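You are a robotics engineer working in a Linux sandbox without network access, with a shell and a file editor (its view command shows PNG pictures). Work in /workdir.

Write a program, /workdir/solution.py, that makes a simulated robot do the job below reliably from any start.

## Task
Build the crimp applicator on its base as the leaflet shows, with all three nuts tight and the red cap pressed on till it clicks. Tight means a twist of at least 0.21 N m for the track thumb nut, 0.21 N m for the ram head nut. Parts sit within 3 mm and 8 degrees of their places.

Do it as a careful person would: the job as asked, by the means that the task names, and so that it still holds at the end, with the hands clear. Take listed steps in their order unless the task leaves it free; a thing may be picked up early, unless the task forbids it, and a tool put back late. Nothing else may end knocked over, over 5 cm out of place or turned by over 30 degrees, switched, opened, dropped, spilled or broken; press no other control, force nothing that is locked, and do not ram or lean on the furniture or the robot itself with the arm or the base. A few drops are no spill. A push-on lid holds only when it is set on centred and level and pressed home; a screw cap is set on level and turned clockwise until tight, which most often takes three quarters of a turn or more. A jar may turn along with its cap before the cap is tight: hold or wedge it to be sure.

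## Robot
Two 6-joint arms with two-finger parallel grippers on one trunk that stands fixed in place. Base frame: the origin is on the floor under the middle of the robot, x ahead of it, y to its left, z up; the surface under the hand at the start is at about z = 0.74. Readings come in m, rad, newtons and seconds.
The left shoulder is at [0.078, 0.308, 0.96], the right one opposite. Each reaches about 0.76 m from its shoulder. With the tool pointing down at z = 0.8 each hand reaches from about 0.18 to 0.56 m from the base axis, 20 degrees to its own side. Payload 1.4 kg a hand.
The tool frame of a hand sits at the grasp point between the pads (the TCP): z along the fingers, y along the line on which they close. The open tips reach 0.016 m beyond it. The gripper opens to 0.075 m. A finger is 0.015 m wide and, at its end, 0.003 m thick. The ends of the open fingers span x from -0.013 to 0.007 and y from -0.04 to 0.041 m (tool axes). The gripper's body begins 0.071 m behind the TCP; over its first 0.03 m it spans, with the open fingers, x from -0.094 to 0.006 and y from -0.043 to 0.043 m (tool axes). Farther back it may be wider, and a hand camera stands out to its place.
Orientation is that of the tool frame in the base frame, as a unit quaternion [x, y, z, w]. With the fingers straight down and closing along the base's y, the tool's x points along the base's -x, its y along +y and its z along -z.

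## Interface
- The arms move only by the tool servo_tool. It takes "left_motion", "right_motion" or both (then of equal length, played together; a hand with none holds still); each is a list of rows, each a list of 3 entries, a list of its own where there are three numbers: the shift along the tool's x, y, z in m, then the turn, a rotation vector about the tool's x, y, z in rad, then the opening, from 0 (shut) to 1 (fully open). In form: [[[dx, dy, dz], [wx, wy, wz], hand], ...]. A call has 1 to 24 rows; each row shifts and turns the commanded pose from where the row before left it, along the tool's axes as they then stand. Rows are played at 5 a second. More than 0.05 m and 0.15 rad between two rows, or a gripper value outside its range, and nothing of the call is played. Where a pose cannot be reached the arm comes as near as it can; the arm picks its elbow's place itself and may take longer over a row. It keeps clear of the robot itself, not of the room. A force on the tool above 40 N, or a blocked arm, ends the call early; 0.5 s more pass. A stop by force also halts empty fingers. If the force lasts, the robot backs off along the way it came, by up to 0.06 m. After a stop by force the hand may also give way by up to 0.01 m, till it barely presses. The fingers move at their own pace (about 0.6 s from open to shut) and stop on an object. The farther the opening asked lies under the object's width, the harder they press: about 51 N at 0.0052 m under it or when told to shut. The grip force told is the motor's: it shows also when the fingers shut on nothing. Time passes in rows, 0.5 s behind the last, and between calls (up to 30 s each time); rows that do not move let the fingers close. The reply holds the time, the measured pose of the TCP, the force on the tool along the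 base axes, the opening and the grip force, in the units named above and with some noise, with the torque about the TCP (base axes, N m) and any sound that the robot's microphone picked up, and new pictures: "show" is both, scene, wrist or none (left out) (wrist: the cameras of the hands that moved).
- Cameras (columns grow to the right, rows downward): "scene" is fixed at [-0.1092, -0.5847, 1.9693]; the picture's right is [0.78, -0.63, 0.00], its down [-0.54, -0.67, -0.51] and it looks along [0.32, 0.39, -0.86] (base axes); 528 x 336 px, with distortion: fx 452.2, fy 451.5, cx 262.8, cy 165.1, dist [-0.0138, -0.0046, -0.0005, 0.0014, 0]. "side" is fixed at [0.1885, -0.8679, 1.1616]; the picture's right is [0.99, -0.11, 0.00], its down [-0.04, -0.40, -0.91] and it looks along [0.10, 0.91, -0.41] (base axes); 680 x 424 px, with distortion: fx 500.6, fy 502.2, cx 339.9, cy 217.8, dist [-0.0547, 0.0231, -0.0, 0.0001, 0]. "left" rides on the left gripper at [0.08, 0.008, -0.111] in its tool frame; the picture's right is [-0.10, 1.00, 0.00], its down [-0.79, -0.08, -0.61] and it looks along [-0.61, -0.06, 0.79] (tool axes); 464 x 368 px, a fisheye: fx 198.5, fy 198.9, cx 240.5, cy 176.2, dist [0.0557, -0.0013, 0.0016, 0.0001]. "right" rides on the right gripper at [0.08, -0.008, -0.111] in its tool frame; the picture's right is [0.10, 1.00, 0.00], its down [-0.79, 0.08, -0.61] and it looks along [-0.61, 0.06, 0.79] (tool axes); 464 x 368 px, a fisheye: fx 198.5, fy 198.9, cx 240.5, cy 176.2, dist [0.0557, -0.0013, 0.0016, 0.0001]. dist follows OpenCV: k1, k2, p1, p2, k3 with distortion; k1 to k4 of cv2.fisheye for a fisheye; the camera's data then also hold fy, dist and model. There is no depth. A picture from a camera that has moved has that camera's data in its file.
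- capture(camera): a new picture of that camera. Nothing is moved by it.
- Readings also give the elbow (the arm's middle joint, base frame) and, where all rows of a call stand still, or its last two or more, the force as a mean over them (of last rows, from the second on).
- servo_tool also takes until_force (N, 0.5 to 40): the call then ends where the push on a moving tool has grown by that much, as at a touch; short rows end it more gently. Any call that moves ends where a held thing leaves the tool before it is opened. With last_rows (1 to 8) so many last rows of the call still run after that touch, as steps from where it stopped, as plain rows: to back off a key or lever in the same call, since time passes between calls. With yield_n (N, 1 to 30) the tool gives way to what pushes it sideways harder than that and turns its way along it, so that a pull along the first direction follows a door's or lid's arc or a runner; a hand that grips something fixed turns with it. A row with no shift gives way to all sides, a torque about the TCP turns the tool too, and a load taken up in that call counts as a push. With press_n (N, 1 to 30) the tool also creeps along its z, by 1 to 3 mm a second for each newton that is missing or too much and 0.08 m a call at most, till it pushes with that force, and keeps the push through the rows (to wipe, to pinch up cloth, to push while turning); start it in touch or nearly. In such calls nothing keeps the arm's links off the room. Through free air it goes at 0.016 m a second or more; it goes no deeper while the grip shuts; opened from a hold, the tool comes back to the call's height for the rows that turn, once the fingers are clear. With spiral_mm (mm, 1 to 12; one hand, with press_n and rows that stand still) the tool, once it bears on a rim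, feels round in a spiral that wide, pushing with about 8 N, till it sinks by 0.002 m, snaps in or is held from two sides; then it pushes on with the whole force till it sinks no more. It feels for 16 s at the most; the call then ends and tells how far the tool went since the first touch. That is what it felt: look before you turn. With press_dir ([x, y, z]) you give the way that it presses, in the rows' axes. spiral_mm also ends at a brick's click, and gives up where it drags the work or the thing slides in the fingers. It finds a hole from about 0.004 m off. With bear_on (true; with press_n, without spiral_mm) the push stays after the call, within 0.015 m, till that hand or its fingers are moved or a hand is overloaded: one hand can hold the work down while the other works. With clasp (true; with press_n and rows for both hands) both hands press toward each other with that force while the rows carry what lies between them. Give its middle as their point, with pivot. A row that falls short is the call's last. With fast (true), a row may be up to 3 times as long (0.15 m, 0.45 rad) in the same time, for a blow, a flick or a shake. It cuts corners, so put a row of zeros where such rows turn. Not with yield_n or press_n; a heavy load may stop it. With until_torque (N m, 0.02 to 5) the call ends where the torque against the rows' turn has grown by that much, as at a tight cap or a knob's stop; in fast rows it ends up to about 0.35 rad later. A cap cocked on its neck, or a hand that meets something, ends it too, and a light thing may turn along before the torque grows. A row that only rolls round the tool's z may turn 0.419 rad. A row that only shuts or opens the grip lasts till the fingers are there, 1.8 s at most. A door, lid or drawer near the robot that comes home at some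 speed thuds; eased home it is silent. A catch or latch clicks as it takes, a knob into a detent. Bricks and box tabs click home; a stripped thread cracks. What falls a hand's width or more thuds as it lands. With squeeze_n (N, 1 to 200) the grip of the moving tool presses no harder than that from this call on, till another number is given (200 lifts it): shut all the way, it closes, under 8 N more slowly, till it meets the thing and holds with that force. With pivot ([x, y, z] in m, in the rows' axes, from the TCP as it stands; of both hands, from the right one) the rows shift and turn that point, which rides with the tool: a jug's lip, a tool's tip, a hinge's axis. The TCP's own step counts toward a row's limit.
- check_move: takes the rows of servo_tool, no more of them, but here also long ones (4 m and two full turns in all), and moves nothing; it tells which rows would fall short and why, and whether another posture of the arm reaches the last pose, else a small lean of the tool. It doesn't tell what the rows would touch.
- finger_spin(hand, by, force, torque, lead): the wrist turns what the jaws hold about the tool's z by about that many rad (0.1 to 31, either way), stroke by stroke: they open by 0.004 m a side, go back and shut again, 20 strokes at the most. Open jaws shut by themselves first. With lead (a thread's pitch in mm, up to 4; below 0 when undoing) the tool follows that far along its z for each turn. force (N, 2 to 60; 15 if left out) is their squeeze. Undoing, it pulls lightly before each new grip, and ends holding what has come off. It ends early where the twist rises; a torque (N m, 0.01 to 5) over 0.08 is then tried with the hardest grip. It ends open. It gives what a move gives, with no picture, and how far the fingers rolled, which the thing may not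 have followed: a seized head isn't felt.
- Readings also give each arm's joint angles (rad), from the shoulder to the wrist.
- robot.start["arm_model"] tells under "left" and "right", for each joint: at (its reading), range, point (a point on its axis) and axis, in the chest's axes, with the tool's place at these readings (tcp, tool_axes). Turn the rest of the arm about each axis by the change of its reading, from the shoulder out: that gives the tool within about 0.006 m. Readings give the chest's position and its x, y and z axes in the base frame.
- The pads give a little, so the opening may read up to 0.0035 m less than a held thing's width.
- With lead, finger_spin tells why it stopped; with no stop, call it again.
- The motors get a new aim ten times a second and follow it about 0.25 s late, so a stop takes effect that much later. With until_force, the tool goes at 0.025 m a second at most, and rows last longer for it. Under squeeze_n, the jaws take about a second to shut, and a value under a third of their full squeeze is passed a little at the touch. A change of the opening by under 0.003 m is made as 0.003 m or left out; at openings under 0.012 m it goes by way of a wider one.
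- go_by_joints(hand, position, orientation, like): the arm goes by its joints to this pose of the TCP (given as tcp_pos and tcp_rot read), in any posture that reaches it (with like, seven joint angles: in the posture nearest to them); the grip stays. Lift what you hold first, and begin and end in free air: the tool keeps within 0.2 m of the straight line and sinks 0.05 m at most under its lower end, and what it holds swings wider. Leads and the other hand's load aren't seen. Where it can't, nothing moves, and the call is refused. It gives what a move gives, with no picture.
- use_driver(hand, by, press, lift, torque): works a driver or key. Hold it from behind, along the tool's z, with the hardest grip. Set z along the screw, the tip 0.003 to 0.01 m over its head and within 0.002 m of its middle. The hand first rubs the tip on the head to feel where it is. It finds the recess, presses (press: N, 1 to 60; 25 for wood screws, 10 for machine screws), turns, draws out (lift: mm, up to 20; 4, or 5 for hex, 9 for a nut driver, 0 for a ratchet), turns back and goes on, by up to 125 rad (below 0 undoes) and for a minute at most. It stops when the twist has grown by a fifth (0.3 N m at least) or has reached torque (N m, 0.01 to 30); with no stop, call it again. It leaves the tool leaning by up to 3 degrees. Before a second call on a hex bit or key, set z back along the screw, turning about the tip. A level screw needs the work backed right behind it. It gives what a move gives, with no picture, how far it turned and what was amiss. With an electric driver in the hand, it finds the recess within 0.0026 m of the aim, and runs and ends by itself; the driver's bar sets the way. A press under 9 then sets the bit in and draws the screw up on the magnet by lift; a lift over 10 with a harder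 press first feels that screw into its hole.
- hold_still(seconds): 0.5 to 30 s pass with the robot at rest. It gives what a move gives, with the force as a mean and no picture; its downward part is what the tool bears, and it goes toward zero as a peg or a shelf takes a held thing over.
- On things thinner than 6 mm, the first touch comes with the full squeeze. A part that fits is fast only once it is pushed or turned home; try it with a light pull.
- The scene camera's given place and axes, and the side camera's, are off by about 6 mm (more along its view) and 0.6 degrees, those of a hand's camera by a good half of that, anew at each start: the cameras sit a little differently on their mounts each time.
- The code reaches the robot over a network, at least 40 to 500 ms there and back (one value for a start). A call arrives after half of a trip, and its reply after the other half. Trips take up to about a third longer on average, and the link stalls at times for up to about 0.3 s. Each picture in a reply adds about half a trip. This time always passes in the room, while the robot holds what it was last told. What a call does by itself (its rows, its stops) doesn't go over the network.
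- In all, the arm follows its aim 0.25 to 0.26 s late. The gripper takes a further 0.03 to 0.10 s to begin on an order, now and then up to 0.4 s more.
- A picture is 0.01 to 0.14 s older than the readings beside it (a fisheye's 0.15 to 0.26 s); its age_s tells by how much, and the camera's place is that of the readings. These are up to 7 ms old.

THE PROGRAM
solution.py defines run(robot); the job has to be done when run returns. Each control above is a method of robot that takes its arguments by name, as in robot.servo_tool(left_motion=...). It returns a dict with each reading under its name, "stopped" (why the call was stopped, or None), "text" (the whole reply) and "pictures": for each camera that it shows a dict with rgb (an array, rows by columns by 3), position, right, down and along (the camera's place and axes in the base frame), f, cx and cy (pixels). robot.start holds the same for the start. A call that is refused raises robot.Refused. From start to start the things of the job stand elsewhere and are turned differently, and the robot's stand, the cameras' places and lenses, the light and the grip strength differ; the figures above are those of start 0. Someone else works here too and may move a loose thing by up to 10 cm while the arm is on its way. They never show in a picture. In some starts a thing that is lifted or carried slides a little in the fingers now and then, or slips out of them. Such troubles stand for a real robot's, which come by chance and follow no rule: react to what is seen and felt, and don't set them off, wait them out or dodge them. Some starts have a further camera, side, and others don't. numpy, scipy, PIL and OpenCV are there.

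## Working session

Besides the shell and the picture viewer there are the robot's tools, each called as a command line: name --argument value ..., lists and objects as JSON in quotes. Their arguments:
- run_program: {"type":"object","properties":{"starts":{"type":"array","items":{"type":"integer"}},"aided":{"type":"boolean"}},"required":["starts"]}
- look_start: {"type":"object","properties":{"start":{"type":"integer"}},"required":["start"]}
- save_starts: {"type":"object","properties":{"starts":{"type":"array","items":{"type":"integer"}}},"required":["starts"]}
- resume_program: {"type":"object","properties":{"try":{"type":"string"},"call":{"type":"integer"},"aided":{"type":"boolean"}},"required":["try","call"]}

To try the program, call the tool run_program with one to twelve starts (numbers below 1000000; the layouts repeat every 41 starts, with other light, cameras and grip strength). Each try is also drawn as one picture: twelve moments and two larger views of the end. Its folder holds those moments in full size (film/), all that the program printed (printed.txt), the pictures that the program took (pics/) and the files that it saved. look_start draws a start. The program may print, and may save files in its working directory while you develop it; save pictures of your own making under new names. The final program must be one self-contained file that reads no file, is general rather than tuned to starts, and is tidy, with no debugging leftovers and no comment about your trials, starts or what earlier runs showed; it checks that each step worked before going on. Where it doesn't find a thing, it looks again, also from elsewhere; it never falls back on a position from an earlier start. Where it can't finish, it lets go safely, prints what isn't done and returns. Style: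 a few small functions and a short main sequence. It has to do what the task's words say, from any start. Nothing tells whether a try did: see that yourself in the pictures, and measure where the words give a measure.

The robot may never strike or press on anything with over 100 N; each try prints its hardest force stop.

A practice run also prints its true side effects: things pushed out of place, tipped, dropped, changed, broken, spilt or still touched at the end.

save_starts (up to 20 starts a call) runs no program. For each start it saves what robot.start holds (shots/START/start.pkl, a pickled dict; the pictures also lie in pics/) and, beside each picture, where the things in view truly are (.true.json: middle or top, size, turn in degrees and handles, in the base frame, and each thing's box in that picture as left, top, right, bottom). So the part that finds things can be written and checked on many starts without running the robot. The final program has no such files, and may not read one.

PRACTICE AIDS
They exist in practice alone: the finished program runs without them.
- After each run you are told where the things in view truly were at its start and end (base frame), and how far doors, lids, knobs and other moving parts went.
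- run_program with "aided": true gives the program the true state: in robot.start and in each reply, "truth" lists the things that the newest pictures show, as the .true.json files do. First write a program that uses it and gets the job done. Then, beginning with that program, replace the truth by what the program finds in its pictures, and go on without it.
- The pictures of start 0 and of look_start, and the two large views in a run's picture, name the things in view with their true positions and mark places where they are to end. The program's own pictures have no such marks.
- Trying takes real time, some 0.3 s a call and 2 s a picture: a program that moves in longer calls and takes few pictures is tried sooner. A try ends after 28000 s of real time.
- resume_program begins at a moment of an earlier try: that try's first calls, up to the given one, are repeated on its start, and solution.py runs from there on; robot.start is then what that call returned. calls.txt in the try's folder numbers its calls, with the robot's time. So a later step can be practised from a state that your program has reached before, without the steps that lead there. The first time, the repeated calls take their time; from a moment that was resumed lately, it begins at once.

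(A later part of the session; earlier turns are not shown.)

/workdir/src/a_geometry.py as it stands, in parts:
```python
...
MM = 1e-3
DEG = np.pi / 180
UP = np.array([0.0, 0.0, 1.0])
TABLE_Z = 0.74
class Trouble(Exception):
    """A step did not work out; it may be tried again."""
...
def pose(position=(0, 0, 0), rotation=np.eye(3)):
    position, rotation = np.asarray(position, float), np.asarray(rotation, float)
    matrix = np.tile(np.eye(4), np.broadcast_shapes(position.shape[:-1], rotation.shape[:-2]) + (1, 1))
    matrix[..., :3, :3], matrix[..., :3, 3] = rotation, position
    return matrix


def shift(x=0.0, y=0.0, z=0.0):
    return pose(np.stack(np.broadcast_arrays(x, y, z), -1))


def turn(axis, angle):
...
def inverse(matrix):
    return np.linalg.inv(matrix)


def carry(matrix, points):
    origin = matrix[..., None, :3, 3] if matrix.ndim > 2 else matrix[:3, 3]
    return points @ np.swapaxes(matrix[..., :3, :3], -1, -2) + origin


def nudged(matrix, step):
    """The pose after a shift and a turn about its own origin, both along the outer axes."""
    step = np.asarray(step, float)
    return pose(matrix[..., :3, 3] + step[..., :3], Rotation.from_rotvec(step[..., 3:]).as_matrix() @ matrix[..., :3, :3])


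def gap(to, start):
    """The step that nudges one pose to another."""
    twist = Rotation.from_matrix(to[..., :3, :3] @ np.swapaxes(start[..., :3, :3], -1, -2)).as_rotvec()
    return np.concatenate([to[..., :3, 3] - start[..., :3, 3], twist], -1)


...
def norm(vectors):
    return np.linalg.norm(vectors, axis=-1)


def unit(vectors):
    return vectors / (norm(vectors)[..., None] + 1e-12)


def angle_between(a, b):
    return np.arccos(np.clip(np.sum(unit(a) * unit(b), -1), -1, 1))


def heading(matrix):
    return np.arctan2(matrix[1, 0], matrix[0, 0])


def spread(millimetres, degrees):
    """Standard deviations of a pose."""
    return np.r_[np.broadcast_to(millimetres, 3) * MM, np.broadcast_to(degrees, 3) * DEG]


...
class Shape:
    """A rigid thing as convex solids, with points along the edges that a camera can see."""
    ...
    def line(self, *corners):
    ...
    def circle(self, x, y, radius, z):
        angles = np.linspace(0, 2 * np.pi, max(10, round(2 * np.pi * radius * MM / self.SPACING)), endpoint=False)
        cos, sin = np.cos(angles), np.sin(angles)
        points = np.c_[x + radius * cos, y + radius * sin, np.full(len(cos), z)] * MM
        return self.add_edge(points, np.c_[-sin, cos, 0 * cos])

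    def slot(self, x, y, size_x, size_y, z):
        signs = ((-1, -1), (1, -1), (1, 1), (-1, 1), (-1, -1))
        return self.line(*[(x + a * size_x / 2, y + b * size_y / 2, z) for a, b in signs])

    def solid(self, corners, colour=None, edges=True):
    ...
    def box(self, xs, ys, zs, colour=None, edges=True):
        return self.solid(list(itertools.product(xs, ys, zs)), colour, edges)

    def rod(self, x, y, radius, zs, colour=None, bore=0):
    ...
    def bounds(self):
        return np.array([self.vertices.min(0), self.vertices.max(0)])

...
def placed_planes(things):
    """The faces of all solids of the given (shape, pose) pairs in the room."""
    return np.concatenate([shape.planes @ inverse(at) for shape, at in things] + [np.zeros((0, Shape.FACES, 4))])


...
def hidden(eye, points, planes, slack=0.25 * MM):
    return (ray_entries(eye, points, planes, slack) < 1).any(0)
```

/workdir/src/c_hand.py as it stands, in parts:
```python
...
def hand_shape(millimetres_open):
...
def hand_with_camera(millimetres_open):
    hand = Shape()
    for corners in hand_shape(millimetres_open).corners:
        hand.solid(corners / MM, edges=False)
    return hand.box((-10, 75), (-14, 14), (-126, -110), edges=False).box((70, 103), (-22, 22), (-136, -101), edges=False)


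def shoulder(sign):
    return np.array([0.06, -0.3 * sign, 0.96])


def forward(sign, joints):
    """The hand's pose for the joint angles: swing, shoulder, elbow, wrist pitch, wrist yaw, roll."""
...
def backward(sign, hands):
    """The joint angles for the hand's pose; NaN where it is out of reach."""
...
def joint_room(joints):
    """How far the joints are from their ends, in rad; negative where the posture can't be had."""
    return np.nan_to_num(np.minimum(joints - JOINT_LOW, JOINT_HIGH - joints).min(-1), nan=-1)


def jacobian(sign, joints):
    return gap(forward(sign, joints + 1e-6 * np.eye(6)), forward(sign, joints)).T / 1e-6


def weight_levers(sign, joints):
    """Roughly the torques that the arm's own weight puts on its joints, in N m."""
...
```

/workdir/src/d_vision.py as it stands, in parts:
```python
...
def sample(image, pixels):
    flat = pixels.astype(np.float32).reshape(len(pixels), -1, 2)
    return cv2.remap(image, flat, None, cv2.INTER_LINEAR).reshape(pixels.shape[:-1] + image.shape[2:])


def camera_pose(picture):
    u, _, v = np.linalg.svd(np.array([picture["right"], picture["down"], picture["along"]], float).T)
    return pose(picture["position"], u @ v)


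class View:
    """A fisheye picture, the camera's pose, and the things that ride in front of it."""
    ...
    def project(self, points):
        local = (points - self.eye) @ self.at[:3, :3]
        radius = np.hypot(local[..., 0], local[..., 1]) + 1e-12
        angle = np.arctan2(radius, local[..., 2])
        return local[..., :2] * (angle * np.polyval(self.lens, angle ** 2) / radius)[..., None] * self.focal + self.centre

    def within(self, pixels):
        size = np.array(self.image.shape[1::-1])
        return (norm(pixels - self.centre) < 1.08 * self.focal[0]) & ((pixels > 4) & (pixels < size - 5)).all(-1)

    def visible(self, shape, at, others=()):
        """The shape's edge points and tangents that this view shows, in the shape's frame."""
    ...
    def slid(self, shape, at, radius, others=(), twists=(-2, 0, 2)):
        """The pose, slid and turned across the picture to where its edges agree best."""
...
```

```bash
cd /workdir; cat >> src/a_geometry.py <<'E'


def nearest_solid(shape, relative, points, limit):
    """For each relative pose: how near the points come to the shape's solids, up to the limit."""
    placed = carry(relative.astype(np.float32), points.astype(np.float32))
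    rows, columns = np.nonzero(((placed > shape.bounds[0] - limit) & (placed < shape.bounds[1] + limit)).all(-1))
    placed, result = placed[rows, columns], np.full(len(relative), limit)
    for planes, corners in zip(shape.planes, shape.corners):
        near = ((placed > corners.min(0) - limit) & (placed < corners.max(0) + limit)).all(-1)
        np.minimum.at(result, rows[near], (placed[near] @ planes[:, :3].T + planes[:, 3]).max(-1))
    return result


def clearance(shape, poses, things, limit=15 * MM):
    """For each pose of the shape: how far it stays from the things, up to the limit; negative where it cuts in."""
    result = np.full(len(poses), limit)
    for other, at in things:
        relative = inverse(at) @ poses
        corners = carry(relative, shape.vertices)
        near = ((corners.max(1) > other.bounds[0] - limit) & (corners.min(1) < other.bounds[1] + limit)).all(-1)
        near &= result > -3 * MM
        if near.any():
            distance = nearest_solid(other, relative[near], shape.probes, limit)
            if len(other.probes) < 3000:
                distance = np.minimum(distance, nearest_solid(shape, inverse(relative[near]), other.probes, limit))
            result[near] = np.minimum(result[near], distance)
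    return result
E
cat > src/b_models.py <<'E'


# ---------------------------------------------------------------- the things of the job (mm)

STUDS = ((-15, 80), (-15, 20))
PIVOT, STOP_PIN, TOWER = (36, 70), (36, 14), (32, -50)
PLATE_TOP, STUD_TOP, PIVOT_TOP, TOWER_TOP, BLOCK_TOP, CHANNEL_TOP = 17.8, 69.2, 50, 76, 30, 44


def base_shape():
    base = Shape().box((-60, 60), (-105, 105), (0, PLATE_TOP))
    base.box((10, 56), (-76, -24), (PLATE_TOP, TOWER_TOP)).slot(*TOWER, 20.8, 20.8, TOWER_TOP)
    base.box((-37, 10), (-68, -32), (PLATE_TOP, BLOCK_TOP))
    for x in (-3, -25):
        base.slot(x, -50, 9.1, 19, BLOCK_TOP)
    for side in (-1, 1):
        outer, inner, floor = (-50 + side * y for y in (42, 30.2, 36.6))
        for xs, ys in (((-54.85, -41.15), (outer, floor)), ((-54.85, -50.6), (inner, floor)), ((-45.4, -41.15), (inner, floor))):
            base.box(xs, ys, (PLATE_TOP, CHANNEL_TOP), edges=False)
        rim = [(-54.85, outer), (-54.85, inner), (-50.6, inner), (-50.6, floor),
               (-45.4, floor), (-45.4, inner), (-41.15, inner), (-41.15, outer)]
        for z in (PLATE_TOP, CHANNEL_TOP):
            base.line(*[(x, y, z) for x, y in rim + rim[:1]])
        for x, y in rim[:2] + rim[6:]:
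            base.line((x, y, PLATE_TOP), (x, y, CHANNEL_TOP))
    for stud in STUDS:
        base.rod(*stud, 3.9, (PLATE_TOP, STUD_TOP))
    base.rod(*PIVOT, 2.8, (PLATE_TOP, PIVOT_TOP))
    return base.rod(*STOP_PIN, 7, (PLATE_TOP, 30)).rod(*STOP_PIN, 2.4, (30, 44))


BASE = base_shape()
TABLE = Shape().box((-2000, 2000), (-2000, 2000), (-50, 0), edges=False)
LEAFLET = Shape().solid([(x, y, z) for y in (-250, 250) for x, z in ((170, 0), (350, 270), (350, 0))], edges=False)
TRUNK = Shape().box((-80, 172), (-440, 440), (820, 870)).rod(60, 300, 62, (870, 1020)).rod(60, -300, 62, (870, 1020))
E
cat > src/e_arm.py <<'E'


# ---------------------------------------------------------------- one arm

FRICTION = np.array([0.17, 0.8, 0.33, 0.22, 0.25, 0.2]) * DEG
STIFFNESS = np.array([80.0, 80, 80, 20, 12, 10])
BACKLASH = 0.16 * DEG
# Doubts about an arm's joint zeros, sag, backlash, stand and camera mount.
TUNING_DOUBT = np.r_[spread(0, 3)[3:], spread(0, 3)[3:], np.array([0.01, 0.1, 0.15, 0.6, 0.6, 0.01]) * DEG,
                     np.array([0.2, 0.04, 0.04, 0.04, 0.04, 0.1]) * DEG, spread(3, 0.7), spread(3.5, 0.4)]


class Arm:
    def __init__(self, robot, side):
        self.robot, self.side, self.sign = robot, side, {"right": 1, "left": -1}[side]
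        self.tuning, self.slack, self.droop = np.zeros(30), np.zeros(6), np.zeros(6)
        self.joints, self.grip, self.load = None, 1.0, None
        self.read(robot.start)
        self.aim = forward(self.sign, self.joints)
        self.told_mount = inverse(self.aim) @ camera_pose(robot.start["pictures"][side])

    def read(self, reply):
        """Takes in a reply; the joint angles are sharpened with the finer reading of the hand's pose."""
        self.reply = reply
        angles = np.array(reply[self.side + "_joint angles"])[[0, 1, 3, 4, 5, 6]] - [0, 0, 0, 0, np.pi / 2, 0]
        joints = angles * [self.sign, 1, 1, 1, self.sign, self.sign]
        told = pose(reply[self.side + "_tcp_pos"], Rotation.from_quat(reply[self.side + "_tcp_rot"]).as_matrix())
        noise = np.r_[spread(0.1, 0.07), np.full(6, 0.04 * DEG)]
        rates = np.vstack([jacobian(self.sign, joints), np.eye(6)]) / noise[:, None]
        errors = np.r_[gap(told, forward(self.sign, joints)), np.zeros(6)] / noise
        self.pass_through(joints + np.linalg.lstsq(rates, errors, rcond=None)[0])
        self.width = reply[self.side + "_width"]

    def pass_through(self, joints):
        if self.joints is not None:
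            self.slack = np.clip(self.slack + (joints - self.joints) / BACKLASH, -1, 1)
        self.joints = joints

    def errors(self, joints, slack, tuning):
        return tuning[:6] + tuning[6:12] * weight_levers(self.sign, joints) - tuning[12:18] * slack

    def stand(self, tuning):
        foot = pose(shoulder(self.sign))
        return nudged(foot, tuning[18:24]) @ inverse(foot)

    def hand_at(self, joints, slack=0.0, tuning=None):
        """Where the hand truly is when the motors read these angles."""
        tuning = self.tuning if tuning is None else tuning
        return self.stand(tuning) @ forward(self.sign, joints + self.errors(joints, slack, tuning))

    def joints_for(self, hands):
        true = backward(self.sign, inverse(self.stand(self.tuning)) @ hands)
        joints = true
        for _ in range(3):
            joints = true - self.errors(joints, 0.0, self.tuning)
        return joints

    @property
    def hand(self):
        return self.hand_at(self.joints, self.slack)

    @property
    def mount(self):
        return nudged(self.told_mount, self.tuning[24:])

    def look(self):
        picture = self.robot.capture(camera=self.side)["pictures"][self.side]
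        return self.view(picture)

    def view(self, picture):
        riders = [(hand_shape(round(self.width / MM)), self.hand)]
        if self.load:
            riders.append((self.load.shape, self.hand @ self.load.in_hand))
        return View(picture, self.hand @ self.mount, riders)

    def send(self, aims, grip=None, rest=2, **options):
        """Plays the motor aims as rows. Returns whether all of them were played."""
        self.grip = self.grip if grip is None else float(np.clip(grip, 0, 1))
        poses = [self.aim]
        for target in list(forward(self.sign, np.reshape(aims, (-1, 6)))):
            last, step = poses[-1], gap(target, poses[-1])
            count = int(max(norm(step[:3]) / 0.048, norm(step[3:]) / 0.145)) + 1
            poses += [nudged(last, step * (i + 1) / count) for i in range(count)]
        poses += poses[-1:] * rest
        steps = gap(inverse(np.array(poses[:-1])) @ np.array(poses[1:]), np.eye(4))
        rows = [[step[:3].tolist(), step[3:].tolist(), self.grip] for step in steps]
        for first in range(0, len(rows), 24):
            reply = self.robot.servo_tool(**{self.side + "_motion": rows[first:first + 24]}, **options)
            if reply["stopped"] or "short" in reply["text"]:
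                note("stopped:", reply["stopped"], [line for line in reply["text"].split("\n") if "short" in line])
                self.read(reply)
                self.anchor()
                return False
        self.aim = poses[-1]
        self.reply = reply
        return True

    def anchor(self):
        """Aims the motors at where the arm is, so that the commanded pose is known again."""
        self.aim, self.droop = forward(self.sign, self.joints), np.zeros(6)
        like = np.insert(self.joints * [self.sign, 1, 1, 1, self.sign, self.sign] + [0, 0, 0, 0, np.pi / 2, 0], 2, 0)
        self.read(self.robot.go_by_joints(hand=self.side, position=self.aim[:3, 3].tolist(), like=like.tolist(),
                                          orientation=Rotation.from_matrix(self.aim[:3, :3]).as_quat().tolist()))

    def follow(self, path, grip=None, rest=2, free=True, push=0.0):
        """Moves through the joint angles of the path, with the aims leading by the joints' friction."""
        aims, last, way = [], self.joints, np.zeros(6)
        for joints in path:
            moving = np.abs(joints - last) > 0.03 * DEG
            way, last = np.where(moving, np.sign(joints - last), way), np.where(moving, joints, last)
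            aims.append(joints + self.droop + way * FRICTION)
        if not self.send(np.array(aims) + push, grip, rest):
            raise Trouble(f"the {self.side} arm was stopped")
        for joints in path[:-1]:
            self.pass_through(joints)
        self.read(self.reply)
        if free:
            self.droop = np.clip(self.droop + 0.4 * (path[-1] - self.joints), -1.5 * DEG, 1.5 * DEG)

    def straight(self, start, goal, pace):
        """The joint angles along a straight line of the hand."""
        step = gap(goal, start)
        count = int(max(norm(step[:3]) / pace, norm(step[3:]) / 0.12)) + 1
        path = self.joints_for(nudged(start, np.arange(1, count + 1)[:, None] / count * step))
        if joint_room(path).min() < -0.04:
            raise Trouble(f"the {self.side} arm can't go straight there")
        return path

    def glide(self, goal, pace=10 * MM, **options):
        self.follow(self.straight(self.hand_at(self.joints), goal, pace), **options)

    def open_to(self, width, rest=3, **options):
        self.send([], width / OPENING, rest, **options)
        self.read(self.reply)

    def bulk(self, joints, things, width=None):
        """How far the hand and its load stay from the things in these postures."""
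        hands = self.hand_at(joints)
        room = clearance(hand_with_camera(round((width or self.width) / MM)), hands, things)
        if self.load:
            room = np.minimum(room, clearance(self.load.shape, hands @ self.load.in_hand, things))
        return room

    def between(self, start, goal, pace):
        hands = forward(self.sign, np.linspace(start, goal, 9))
        steps = gap(hands[1:], hands[:-1])
        count = int(8 * max(norm(steps[:, :3]).max() / pace, norm(steps[:, 3:]).max() / 0.13)) + 1
        return np.linspace(start, goal, count + 1)[1:]

    def lifted(self, joints, height):
        """The posture with the shoulder raised until the hand is at least this high."""
        choices = joints + np.arange(0, 0.9, 0.02)[:, None] * [0, -1, 0, 1, 0, 0]
        choices = np.clip(choices, np.minimum(JOINT_LOW, joints), np.maximum(JOINT_HIGH, joints))
        heights = self.hand_at(choices)[:, 2, 3]
        return choices[np.argmax(heights >= min(height, heights.max()))]

    def travel(self, goal, things, width=None):
        """Goes to the posture by the lowest way that stays clear of the things."""
        ends = np.array([self.joints, goal])
        widest = max(self.width, width or 0)
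        needed = min(12 * MM, self.bulk(ends, things, widest).min() - 2 * MM)
        for height in TABLE_Z + np.array([0, 0.06, 0.09, 0.12, 0.15, 0.18, 0.22, 0.27]):
            stops = [self.joints, self.lifted(self.joints, height), self.lifted(goal, height), goal]
            legs = [self.between(a, b, 12 * MM) for a, b in zip(stops, stops[1:])]
            rooms = [self.bulk(leg, things, widest).min() for leg in legs]
            if min(rooms) >= needed and (rooms[1] >= 12 * MM or len(legs[1]) < 3):
                break
        else:
            raise Trouble(f"the {self.side} arm finds no clear way")
        path = []
        for a, b, pace in zip(stops, stops[1:], (0.025, 0.04, 0.025)):
            if np.abs(a - b).max() > 1e-6:
                path += [*self.between(a, b, pace), b]
        self.follow(path or [goal], None if width is None else width / OPENING, rest=1)
E
cat > src/f_calibrate.py <<'E'


# ---------------------------------------------------------------- finding the base and tuning the arms on it

def top_view(view, xs, ys, height):
    """The picture laid flat on a level plane, rows along x; NaN where the plane is not seen."""
    points = np.stack(np.broadcast_arrays(xs[:, None], ys, height), -1)
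    pixels = view.project(points)
    shown = view.within(pixels)
    shown[shown] = ~hidden(view.eye, points[shown], placed_planes(view.riders), -4 * MM)
    return np.where(shown[..., None], sample(view.image, pixels), np.nan)


def dark_plates(view):
    """Poses at which the picture shows a dark patch as large as the base, the likeliest first."""
    cell = 4 * MM
    xs, ys = np.arange(0.22, 0.80, cell), np.arange(-0.36, 0.40, cell)
    grey = np.log(top_view(view, xs, ys, TABLE_Z + PLATE_TOP * MM).mean(2) + 5)
    grey = np.nan_to_num(np.clip(grey - np.nanmedian(grey), -0.6, 0.1)).astype(np.float32)
    grid = np.stack(np.meshgrid(*[np.arange(-40, 41) * cell] * 2, indexing="ij"), -1)
    found = []
    for yaw in np.arange(-30, 31, 6) * DEG:
        outside = (np.abs(grid @ turn("z", yaw)[:2, :2]) - BASE.bounds[1, :2]).max(-1)
        inner, outer = outside < 0, (outside > 0) & (outside < 25 * MM)
        scores = cv2.filter2D(grey, -1, 0.7 * outer / outer.sum() - inner / inner.sum())
        i, j = np.unravel_index(scores.argmax(), scores.shape)
        found.append((scores.max(), shift(xs[i], ys[j], TABLE_Z) @ turn("z", yaw)))
    return [at for _, at in sorted(found, key=lambda item: -item[0])[:3]]


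def fit_base(view, guesses, radius, others=()):
    doubt = spread(15, 4)
    fits = [fit(BASE, view.slid(BASE, guess, radius, others), [view], doubt, others, WIDE, view_error=spread(0.02, 0.01))
            for guess in guesses]
    best = max(fits, key=lambda found: found.support)
    return fit(BASE, best.at, [view], doubt, others, MEDIUM, view_error=spread(0.2, 0.07))


def shown_share(arm, view, hands, points):
    """For each pose of the hand: the share of the points that its camera would see."""
    local = carry(inverse(hands), points).reshape(-1, 3)
    probe = View.__new__(View)
    probe.__dict__.update(view.__dict__, at=arm.mount)
    shown = probe.within(probe.project(local))
    shown[shown] = ~hidden(probe.eye, local[shown], hand_shape(round(arm.width / MM)).planes, -3 * MM)
    return shown.reshape(len(hands), -1).mean(1)


def tuning_postures(arm, view, base, things, count):
    """Postures, as unlike each other as can be, from which the camera has a good view of the base."""
    joints = np.random.default_rng(0).uniform(JOINT_LOW + 0.1, JOINT_HIGH - 0.1, (60000, 6))
    hands = arm.hand_at(joints)
    distance = norm((hands @ arm.mount)[:, :3, 3] - base[:3, 3])
    keep = (distance < 0.31) & (hands[:, 2, 3] > TABLE_Z + 0.15) & (hands[:, 2, 2] < -0.6)
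    keep &= arm.sign * (hands[:, 1, 3] - base[1, 3]) < 0.08
    joints, hands = joints[keep], hands[keep]
    keep = shown_share(arm, view, hands, carry(base, BASE.points[::25])) > 0.9
    keep &= carry(hands, hand_with_camera(75).vertices)[..., 2].min(1) > TABLE_Z + 0.135
    joints = joints[keep][arm.bulk(joints[keep], things) >= 15 * MM]
    chosen = [arm.joints]
    for _ in range(count):
        apart = norm((joints[:, None] - chosen) * [2, 2, 1.5, 1, 1.5, 0.6]).min(1)
        chosen.append(joints[apart.argmax()])
    tour = [chosen.pop(0)]
    while chosen:
        tour.append(chosen.pop(int(np.argmin(norm(np.array(chosen) - tour[-1])))))
    return tour[1:]


def root(information):
    values, vectors = np.linalg.eigh((information + information.T) / 2)
    return (vectors * np.sqrt(np.maximum(values, 0))).T


def tune(sightings, fingers, base):
    """Sets the arms' tunings so that all their sightings agree on one level base. Returns it and the misses."""
    arms = [arm for arm in sightings if sightings[arm]]
    data = [[np.array(column) for column in zip(*sightings[arm])] for arm in arms]

    def level_base(values):
        return nudged(base, [values[0], values[1], 0, 0, 0, values[2]])

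    def misses(values):
        for arm, tuning, (joints, slack, seen, _) in zip(arms, values[3:].reshape(-1, 30), data):
            cameras = arm.hand_at(joints, slack, tuning) @ nudged(arm.told_mount, tuning[24:])
            yield gap(cameras @ seen, level_base(values))

    def residuals(values):
        parts = [values[:3]]
        for arm, tuning, miss, (*_, weights) in zip(arms, values[3:].reshape(-1, 30), misses(values), data):
            parts += [tuning / TUNING_DOUBT, (weights @ miss[..., None]).ravel()]
            if arm in fingers:
                seen, weight = fingers[arm]
                parts.append(weight @ gap(nudged(arm.told_mount, tuning[24:]) @ seen, np.eye(4)))
        return np.concatenate(parts)

    values = least_squares(residuals, np.concatenate([np.zeros(3)] + [arm.tuning for arm in arms]), loss="soft_l1",
                           f_scale=2, x_scale=np.r_[0.01, 0.01, 0.02, np.tile(TUNING_DOUBT, len(arms))], ftol=1e-4).x
    for arm, tuning in zip(arms, values[3:].reshape(-1, 30)):
        arm.tuning = tuning
    return level_base(values), np.vstack(list(misses(values)))


def fit_fingers(arm, views):
    """The hand's pose in the camera's frame, from its fingers' edges, and how firmly they tell it."""
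    shape, copies = hand_shape(75), []
    for view in views:
        copies.append(View.__new__(View))
        copies[-1].__dict__.update(view.__dict__, at=arm.mount, riders=[])
    starts = [view.slid(shape, np.eye(4), 16, twists=(0,)) for view in copies[:3]]
    found = max((fit(shape, np.eye(4), copies, spread(3.5, 0.5), (), WIDE, start, spread(0.02, 0.01)) for start in starts),
                key=lambda found: found.support)
    note(arm.side, "fingers", gap(found.at, np.eye(4)) * 1e3, found.support)
    blur = inverse(np.eye(6) + found.information * spread(0.3, 0.2) ** 2) @ found.information
    return inverse(arm.mount) @ found.at, root(blur)


def park(arm, things):
    arm.travel(np.array([-0.45 * arm.sign, 0.1, 1.62, 1.42, 0, 0]), things)


def lookout(arm, step=0):
    """A posture high over the middle of the table, from which the camera looks for the base."""
    hand = shift(0.38 + 0.03 * step, -0.07 * arm.sign, 0.95) @ turn("z", 0.3 * arm.sign * step) @ turn("y", -20 * DEG)
    return arm.joints_for(hand @ FINGERS_DOWN)


def search_base(arm, things, others=()):
    for step in (0, 1, -1, 2):
        arm.travel(lookout(arm, step), things)
        view = arm.look()
        found = fit_base(view, dark_plates(view), 14, others)
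        note("search", found.support, found.count, found.at[:3, 3])
        if found.support > GOOD_BASE:
            return view, found
    raise Trouble("the base is not to be seen")


GOOD_BASE = 0.25


def calibrate(arms):
    """Tunes both arms on the base and returns its pose; starts afresh if the base is moved meanwhile."""
    room = [(TABLE, shift(z=TABLE_Z)), (TRUNK, np.eye(4))]
    for arm in arms:
        arm.anchor()
        park(arm, room)
    for _ in range(4):
        sightings, fingers, base = {arm: [] for arm in arms}, {}, None
        for arm, count in ((arms[0], 9), (arms[1], 9), (arms[0], 0)):
            view, found = search_base(arm, room)
            base = shift(*found.at[:2, 3], TABLE_Z) @ turn("z", heading(found.at)) if base is None else base
            things, views = room + [(BASE, base), (LEAFLET, base)], []
            for joints in [None] + tuning_postures(arm, view, base, things, count):
                if joints is not None:
                    arm.travel(joints, things)
                    view = arm.look()
                    found = fit_base(view, [base], 20 if len(views) < 5 else 8)
                note(arm.side, round(found.support, 2), found.count, gap(found.at, base) * 1e3)
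                views.append(view)
                if found.support > GOOD_BASE:
                    sightings[arm].append((arm.joints, arm.slack, inverse(view.at) @ found.at, root(found.information)))
                    if len(views) == 3:
                        fingers[arm] = fit_fingers(arm, views)
                    base, misses = tune(sightings, fingers, base)
            park(arm, things)
        note("misses", misses * 1e3, *[arm.tuning.reshape(5, 6) * [[1 / DEG], [1 / DEG], [1 / DEG], [1e3], [1e3]] for arm in arms], sep="\n")
        if min(len(seen) for seen in sightings.values()) >= 8 and norm(misses[:, :3]).max() < 2.5 * MM:
            return base
    raise Trouble("the arms could not be tuned on the base")
E
cat > build.py <<'E'
import sys,glob
parts=sorted(glob.glob('/workdir/src/[a-y]_*.py'))
text=''.join(open(p).read() for p in parts)
main=sys.argv[1] if len(sys.argv)>1 else None
dev=open('/workdir/dev/devtools.py').read()
open('/workdir/dev/core.py','w').write(text+dev)
if main: open('/workdir/solution.py','w').write(text+dev+open(main).read())
E
cat > dev/devtools.py <<'E'


import pickle, time, os, sys
np.set_printoptions(precision=2, suppress=True, linewidth=220)
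T0 = time.time()
NOTE_FILE = [None]


def note(*words, **kw):
    if NOTE_FILE[0] is None:
        NOTE_FILE[0] = open("log.txt", "w") if "runs" in os.getcwd() else sys.stdout
    print("%4d" % (time.time() - T0), *words, file=NOTE_FILE[0], flush=True, **kw)


def save(name, rgb):
    cv2.imwrite(name, np.ascontiguousarray(np.clip(rgb, 0, 255).astype(np.uint8)[..., ::-1]))


def tiles(ims, c):
    ims = list(ims)
    while len(ims) % c:
        ims.append(ims[0] * 0)
    return np.vstack([np.hstack(ims[i:i + c]) for i in range(0, len(ims), c)])


def closeup(view, centre, half, things=(), n=400, gamma=0.75, others=()):
    d = unit(np.asarray(centre) - view.eye)
    u = unit(np.cross(d, UP if abs(d[2]) < 0.98 else (1, 0, 0))); v = np.cross(d, u)
    g = np.linspace(-half, half, n)
    m = view.project(centre + g[None, :, None] * u + g[:, None, None] * v).astype(np.float32)
    im = cv2.remap(view.image, m, None, cv2.INTER_CUBIC)
    im = (255 * (np.clip(im, 0, 255) / 255) ** gamma).astype(np.uint8)
    for k, (shape, at) in enumerate(things):
        P = carry(at, view.visible(shape, at, [t for j, t in enumerate(things) if j != k] + list(others))[0]) - view.eye
        P = P[P @ d > 0.01]
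        P = P / (P @ d)[:, None] * norm(centre - view.eye)
        for q in (np.c_[P @ u, P @ v] + half) / (2 * half) * (n - 1):
            if np.abs(q).max() < 2000:
                cv2.circle(im, (int(q[0] * 16), int(q[1] * 16)), 13, ((0, 255, 0), (255, 0, 255), (0, 255, 255))[k % 3], -1, cv2.LINE_AA, 4)
    return im
E
cat > dev/x1.py <<'E'


def run(robot):
    arms = [Arm(robot, "left"), Arm(robot, "right")]
    base = calibrate(arms)
    note(base[:3, 3] * 1e3, heading(base) / DEG)
E
python build.py dev/x1.py; python -c "
import sys; sys.path.insert(0,'dev')
from core import *
print(len(hand_with_camera(75).probes),len(BASE.probes),len(BASE.points),len(TABLE.probes),len(LEAFLET.probes),len(TRUNK.probes))
q=np.array([.3,.5,1.5,.6,.2,.4]); print(backward(1,forward(1,q)), forward(-1,np.array([.45,0.1,1.62,1.42,0,0])))"
```

```text
1262 1048 912 6448 614 2004
[0.3 0.5 1.5 0.6 0.2 0.4] [[-0.9  -0.43  0.    0.29]
 [-0.43  0.9   0.    0.41]
 [-0.    0.   -1.    1.01]
 [ 0.    0.    0.    1.  ]]
```

run_program --starts '[33]' --aided true

```text
start 33: the program ran to its end; ended at 96 s after 50 calls; force stops 0; side effects: none; picture: runs/013_start33/film.png
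truly, at the start (base frame, m): applicator base middle [0.535, 0.02, 0.778], turned -90.0 degrees; track spacer middle [0.341, 0.25, 0.752], turned -158.0 degrees; drag washer middle [0.445, 0.26, 0.752], turned -90.0 degrees; track spacer middle [0.553, 0.15, 0.75], turned 6.0 degrees; drag washer middle [0.547, 0.437, 0.749], turned -33.0 degrees; feed track middle [0.342, 0.343, 0.752], turned 124.0 degrees; strip guide middle [0.46, 0.355, 0.752], turned -90.0 degrees; pivot bush middle [0.664, 0.095, 0.746], turned 163.0 degrees; feed lever middle [0.597, 0.322, 0.753], turned -119.0 degrees; applicator ram middle [0.469, -0.189, 0.761], turned -166.0 degrees; wire anvil middle [0.455, -0.249, 0.761], turned -136.0 degrees; wire crimper middle [0.577, -0.265, 0.779], turned -90.0 degrees; insulation anvil middle [0.471, -0.332, 0.761], turned 102.0 degrees; insulation crimper middle [0.577, -0.335, 0.779], turned -90.0 degrees; wire dial middle [0.346, -0.173, 0.752], turned -139.0 degrees; insulation dial middle [0.366, -0.26, 0.753], turned 133.0 degrees
truly, at the end (base frame, m): applicator base middle [0.535, 0.02, 0.778], turned -90.0 degrees; track spacer middle [0.341, 0.25, 0.752], turned -158.0 degrees; drag washer middle [0.445, 0.26, 0.752], turned -90.0 degrees; track spacer middle [0.553, 0.15, 0.75], turned 6.0 degrees; drag washer middle [0.547, 0.437, 0.749], turned -33.0 degrees; feed track middle [0.342, 0.343, 0.752], turned 124.0 degrees; strip guide middle [0.46, 0.355, 0.752], turned -90.0 degrees; pivot bush middle [0.664, 0.095, 0.746], turned 163.0 degrees; feed lever middle [0.597, 0.322, 0.753], turned -119.0 degrees; applicator ram middle [0.469, -0.189, 0.761], turned -166.0 degrees; wire anvil middle [0.455, -0.249, 0.761],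 turned -136.0 degrees; wire crimper middle [0.577, -0.265, 0.779], turned -90.0 degrees; insulation anvil middle [0.471, -0.332, 0.761], turned 102.0 degrees; insulation crimper middle [0.577, -0.335, 0.779], turned -90.0 degrees; wire dial middle [0.346, -0.173, 0.752], turned -139.0 degrees; insulation dial middle [0.366, -0.26, 0.753], turned 133.0 degrees
```

```bash
cd /workdir; cut -c1-150 runs/013_start33/log.txt | head -90
```

```text
   2 search 0.5031048116590848 747 [0.54 0.01 0.74]
   3 left 0.5 747 [ 0.    0.    0.06 31.56 -2.78  0.04]
   4 left 0.53 833 [-0.33  4.55 -3.2   6.51 -5.92  2.68]
   5 left 0.56 712 [-8.03 -0.29  2.83 -6.92  0.68 -2.25]
   5 left fingers [-0.06 -8.65  0.37  5.67  3.19  0.15] 0.6836817655862966
   7 left 0.52 780 [0.03 3.16 0.16 1.84 0.03 6.06]
   8 left 0.55 789 [-1.02 -2.46 -0.86 -3.16 -0.54 -3.2 ]
   9 left 0.56 648 [-0.68 -1.58  1.64 -4.7   0.99 -6.18]
  10 left 0.53 702 [ 0.21 -0.59  0.31 -0.54 -1.18 -0.45]
  11 left 0.52 778 [ 0.36  0.16  2.2  -2.09 -0.11  1.29]
  13 left 0.58 659 [ 0.02 -0.17  0.13 -4.23  0.03  1.98]
  15 left 0.52 786 [ 0.23 -0.43  0.31  1.15  1.52 -1.11]
  17 search 0.5050731334045921 769 [0.55 0.04 0.75]
  17 right 0.51 769 [ 15.98  34.28   5.87  47.84 -16.14  17.4 ]
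  19 right 0.49 850 [  2.79  -2.97   2.59  -5.81 -13.55  -2.1 ]
  20 right 0.56 771 [ 0.06 -1.19  1.69 -0.81 -3.14  3.4 ]
  20 right fingers [-6.11  2.08  6.66 -0.37  1.42  3.52] 0.6643179926945925
  21 right 0.57 760 [ 0.37 -0.88 -0.07  1.77  4.48 -3.21]
  23 right 0.51 817 [ 0.57  0.56  0.66  0.64 -1.03  1.77]
  24 right 0.55 795 [-0.28  0.37  0.93 -2.02 -3.48 -0.63]
  25 right 0.52 815 [ 1.31 -0.37  0.99  2.85 -1.91 -2.58]
  26 right 0.5 730 [ 0.22 -0.82  1.69 -6.13 -4.91 -6.38]
  29 right 0.54 747 [-0.9   1.05 -0.6   3.04  2.17  5.75]
  32 right 0.61 601 [ 1.13 -0.69  0.83  0.74 -0.41 -0.42]
  34 search 0.542656744858505 753 [0.53 0.01 0.74]
  34 left 0.54 753 [-0.01  0.23 -0.54  0.51  6.61 -3.23]
  35
misses
[[ 0.48 -0.36 -0.6   0.86  3.91  0.47]
 [-0.24  0.29 -0.18  2.58 -1.8   0.33]
 [-0.22 -0.12 -0.14 -0.48  0.18 -0.98]
 [ 0.31  1.01  0.34 -1.25  0.37  3.26]
 [-0.72 -1.34 -0.17 -1.17 -0.95 -0.91]
 [-0.03 -0.12  0.18 -0.5  -0.22 -0.77]
 [ 0.05 -0.36 -0.31  0.44 -0.78 -0.65]
 [-0.05  0.4   0.49 -0.12  0.23  0.54]
 [-0.05 -0.05  0.04 -3.27  0.15  1.79]
 [-0.01 -0.05  0.05  1.29  1.23 -0.6 ]
 [-0.02  0.07 -0.35 -0.07  5.98 -3.14]
 [ 0.1  -0.68  0.4   1.    5.95 -2.84]
 [-0.26  0.15 -0.18 -2.   -2.32  1.67]
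 [ 0.09 -0.14 -0.37  0.28 -0.59 -0.12]
 [-0.28 -0.1  -0.03  1.43  3.05 -1.28]
 [-0.14  0.09 -0.28  0.45  0.69  0.47]
 [-0.49  0.77  0.    0.17 -1.05  1.72]
 [ 0.61 -0.25  0.28  2.84 -0.71 -2.09]
 [-0.   -0.58  0.67 -4.47 -2.53 -1.87]
 [-0.24  0.13 -0.57 -1.26  0.82  2.6 ]
 [ 0.43 -0.29  0.28  0.71  1.21 -0.21]]
[[ -0.4   -0.76   0.13  -0.55   2.44  -0.51]
 [ -0.     0.07   0.08   0.32   1.11   0.  ]
 [  0.13   0.03   0.03   0.01   0.06   0.07]
 [ -0.13   1.35  -2.81   6.75 -14.11  -0.38]
 [  0.82   8.28  -0.05  -1.73  -5.17  -2.03]]
[[-0.81 -0.32 -1.08  2.95  0.74 -0.01]
 [-0.    0.04  0.16  0.3   0.45 -0.  ]
 [ 0.12  0.01  0.02  0.   -0.01 -0.  ]
 [ 0.13 -1.35 -2.54 -7.84 -6.4  -0.77]
 [ 6.69 -4.99 -7.1   0.31 -3.96 -1.08]]
  35 [531.31   9.4  740.  ] -1.111487898925495
```

```bash
cd /workdir; cat > dev/x2.py <<'E'


def run(robot):
    arms = [Arm(robot, "left"), Arm(robot, "right")]
    base = calibrate(arms)
    note(base[:3, 3] * 1e3, heading(base) / DEG)
    ram = [t for t in robot.start["truth"] if "ram" in t["name"]][0]
    room = [(TABLE, shift(z=TABLE_Z)), (TRUNK, np.eye(4)), (BASE, base), (LEAFLET, base)]
    zones = Shape().box((-230, 150), (100, 480), (0, 35)).box((-230, 150), (-450, -100), (0, 45)).box((-130, 70), (-400, -230), (0, 88))
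    zones.box((-50, 60), (-230, -160), (0, 122 if ram["tilt"] < 20 else 50))
    things = room + [(zones, base)]
    shots = []
    rng = np.random.default_rng(1)
    for arm, targets in zip(arms, ([(-145, 335), (-75, 335), (0, 330), (-120, 220), (-40, 210), (42, 220)], [(20, -195), (-30, -200), (42, -285), (42, -355), (-40, -320), (-100, -320), (-160, -200), (-170, -330)])):
        view = arm.look()
        joints = rng.uniform(JOINT_LOW + 0.1, JOINT_HIGH - 0.1, (300000, 6))
        hands = arm.hand_at(joints)
        ok = (hands[:, 2, 3] > TABLE_Z + 0.04) & (hands[:, 2, 3] < TABLE_Z + 0.17) & (hands[:, 2, 2] < -0.5) & (hands[:, 0, 3] > 0.25)
        joints, hands = joints[ok], hands[ok]
        for t in targets:
            p = carry(base, np.array([*t, 20]) * MM)
            eyes = (hands @ arm.mount)[:, :3, 3]
            d = norm(eyes - p)
            idx = np.argsort(d)[:4000]
            idx = idx[shown_share(arm, view, hands[idx], p + np.array([(0.03, 0, 0), (-0.03, 0, 0), (0, 0.03, 0), (0, -0.03, 0), (0, 0, 0.02)])) > 0.99][:500]
            idx = idx[arm.bulk(joints[idx], things) >= 14 * MM]
            chosen = []
            for k in range(4):
                if len(idx):
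                    chosen.append(idx[0])
                    idx = idx[angle_between(eyes[idx] - p, eyes[idx[0]] - p) > 35 * DEG]
            for i in chosen:
                try:
                    arm.travel(joints[i], things)
                except Trouble as e:
                    note(e)
                    continue
                r = robot.capture(camera=arm.side)
                pic = r["pictures"][arm.side]
                shots.append(dict(side=arm.side, pic=pic, at=arm.hand @ arm.mount, hand=arm.hand, target=t, truth=r["truth"]))
                note(arm.side, t, d[i])
        park(arm, things)
    pickle.dump(dict(shots=shots, base=base, truth=robot.start["truth"]), open("shots.pkl", "wb"))
E
python build.py dev/x2.py
```

```text
(no output)
```

run_program --starts '[33,37]' --aided true

```text
start 33: the program ran to its end; ended at 397 s after 178 calls; force stops 0; side effects: none; picture: runs/014_start33/film.png
truly, at the start (base frame, m): applicator base middle [0.535, 0.02, 0.778], turned -90.0 degrees; track spacer middle [0.341, 0.25, 0.752], turned -158.0 degrees; drag washer middle [0.445, 0.26, 0.752], turned -90.0 degrees; track spacer middle [0.553, 0.15, 0.75], turned 6.0 degrees; drag washer middle [0.547, 0.437, 0.749], turned -33.0 degrees; feed track middle [0.342, 0.343, 0.752], turned 124.0 degrees; strip guide middle [0.46, 0.355, 0.752], turned -90.0 degrees; pivot bush middle [0.664, 0.095, 0.746], turned 163.0 degrees; feed lever middle [0.597, 0.322, 0.753], turned -119.0 degrees; applicator ram middle [0.469, -0.189, 0.761], turned -166.0 degrees; wire anvil middle [0.455, -0.249, 0.761], turned -136.0 degrees; wire crimper middle [0.577, -0.265, 0.779], turned -90.0 degrees; insulation anvil middle [0.471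, -0.332, 0.761], turned 102.0 degrees; insulation crimper middle [0.577, -0.335, 0.779], turned -90.0 degrees; wire dial middle [0.346, -0.173, 0.752], turned -139.0 degrees; insulation dial middle [0.366, -0.26, 0.753], turned 133.0 degrees
truly, at the end (base frame, m): applicator base middle [0.535, 0.02, 0.778], turned -90.0 degrees; track spacer middle [0.341, 0.25, 0.752], turned -158.0 degrees; drag washer middle [0.445, 0.26, 0.752], turned -90.0 degrees; track spacer middle [0.553, 0.15, 0.75], turned 6.0 degrees; drag washer middle [0.547, 0.437, 0.749], turned -33.0 degrees; feed track middle [0.342, 0.343, 0.752], turned 124.0 degrees; strip guide middle [0.46, 0.355, 0.752], turned -90.0 degrees; pivot bush middle [0.664, 0.095, 0.746], turned 163.0 degrees; feed lever middle [0.597, 0.322, 0.753], turned -119.0 degrees; applicator ram middle [0.469, -0.189, 0.761], turned -166.0 degrees; wire anvil middle [0.455, -0.249, 0.761], turned -136.0 degrees; wire crimper middle [0.577, -0.265, 0.779], turned -90.0 degrees; insulation anvil middle [0.471, -0.332, 0.761], turned 102.0 degrees; insulation crimper middle [0.577, -0.335, 0.779], turned -90.0 degrees; wire dial middle [0.346, -0.173, 0.752], turned -139.0 degrees; insulation dial middle [0.366, -0.26, 0.753], turned 133.0 degrees

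start 37: the program ran to its end; ended at 430 s after 182 calls; force stops 0; side effects: none; picture: runs/014_start37/film.png
truly, at the start (base frame, m): applicator base middle [0.485, 0.02, 0.778], turned -90.0 degrees; track spacer middle [0.335, 0.26, 0.756], turned -90.0 degrees; drag washer middle [0.397, 0.243, 0.752], turned 79.0 degrees; track spacer middle [0.291, 0.175, 0.752], turned -166.0 degrees; drag washer middle [0.359, 0.185, 0.752], turned -70.0 degrees; feed track middle [0.292, 0.355, 0.751], turned 90.0 degrees; strip guide middle [0.41, 0.355, 0.752], turned -90.0 degrees; pivot bush middle [0.532, 0.205, 0.754], turned 174.0 degrees; feed lever middle [0.504, 0.34, 0.753], turned 4.0 degrees; applicator ram middle [0.486, -0.175, 0.8], turned -90.0 degrees; wire anvil middle [0.321, -0.177, 0.761], turned -50.0 degrees; wire crimper middle [0.527, -0.265, 0.779], turned -90.0 degrees; insulation anvil middle [0.282, -0.282, 0.753], turned 137.0 degrees; insulation crimper middle [0.527, -0.335, 0.779], turned -90.0 degrees; wire dial middle [0.384, -0.122, 0.751], turned -105.0 degrees; insulation dial middle [0.408, -0.19, 0.753], turned 18.0 degrees
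truly, at the end (base frame, m): applicator base middle [0.485, 0.02, 0.778], turned -90.0 degrees; track spacer middle [0.335, 0.26, 0.756], turned -90.0 degrees; drag washer middle [0.397, 0.243, 0.752], turned 79.0 degrees; track spacer middle [0.291, 0.175, 0.752], turned -166.0 degrees; drag washer middle [0.359, 0.185, 0.752], turned -70.0 degrees; feed track middle [0.292, 0.355, 0.751], turned 90.0 degrees; strip guide middle [0.41, 0.355, 0.752], turned -90.0 degrees; pivot bush middle [0.532, 0.205, 0.754], turned 174.0 degrees; feed lever middle [0.504, 0.34, 0.753], turned 4.0 degrees; applicator ram middle [0.486, -0.175, 0.8], turned -90.0 degrees; wire anvil middle [0.321, -0.177, 0.761], turned -50.0 degrees; wire crimper middle [0.527, -0.265, 0.779], turned -90.0 degrees; insulation anvil middle [0.282, -0.282, 0.753], turned 137.0 degrees; insulation crimper middle [0.527, -0.335, 0.779], turned -90.0 degrees; wire dial middle [0.384, -0.122, 0.751], turned -105.0 degrees; insulation dial middle [0.408, -0.19, 0.753], turned 18.0 degrees
```

```bash
cd /workdir; cat > dev/sh.py <<'E'
import sys; sys.path.insert(0,'/workdir/dev')
from core import *
def load(run):
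    d=pickle.load(open(f'/workdir/runs/{run}/shots.pkl','rb'))
    tb=d['truth'][0]; G=d['base']@inverse(shift(*tb['centre'][:2],TABLE_Z)@turn('z',(tb['yaw']+90)*DEG))
    views=[View(s['pic'],s['at'],[(hand_shape(75),s['hand'])]) for s in d['shots']]
    truth=[(t['name'],carry(G,np.array(t['centre'])),t['yaw']*DEG+heading(G),t['tilt']) for t in d['truth']]
    return views,truth,d['base']
def best(views,p,n,r=0.015,apart=20):
    P=p+r*np.array([(1,0,0),(-1,0,0),(0,1,0),(0,-1,0),(0,0,1)])
    ok=[v for v in views if v.within(v.project(P)).all() and not hidden(v.eye,P,placed_planes(v.riders)).any()]
    ok.sort(key=lambda v:norm(v.eye-p)); out=[]
    for v in ok:
        if all(angle_between(v.eye-p,w.eye-p)>apart*DEG for w in out): out.append(v)
    return out[:n]
E
python - <<'E'
import sys; sys.path.insert(0,'dev')
from sh import *
ims=[]
for run in ('014_start33','014_start37'):
    views,truth,base=load(run)
    p=[t for t in truth if 'ram' in t[0]][0][1]
    vs=best(views,p,8,0.03); print([round(norm(v.eye-p),2) for v in vs])
    ims+=[closeup(v,p,0.07,n=480) for v in vs]
save('v/b.png',tiles(ims,4))
E
```

```text
[np.float64(0.16), np.float64(0.19), np.float64(0.21), np.float64(0.23), np.float64(0.24), np.float64(0.26), np.float64(0.26), np.float64(0.29)]
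[np.float64(0.18), np.float64(0.19), np.float64(0.21), np.float64(0.24), np.float64(0.25), np.float64(0.26), np.float64(0.48)]
```

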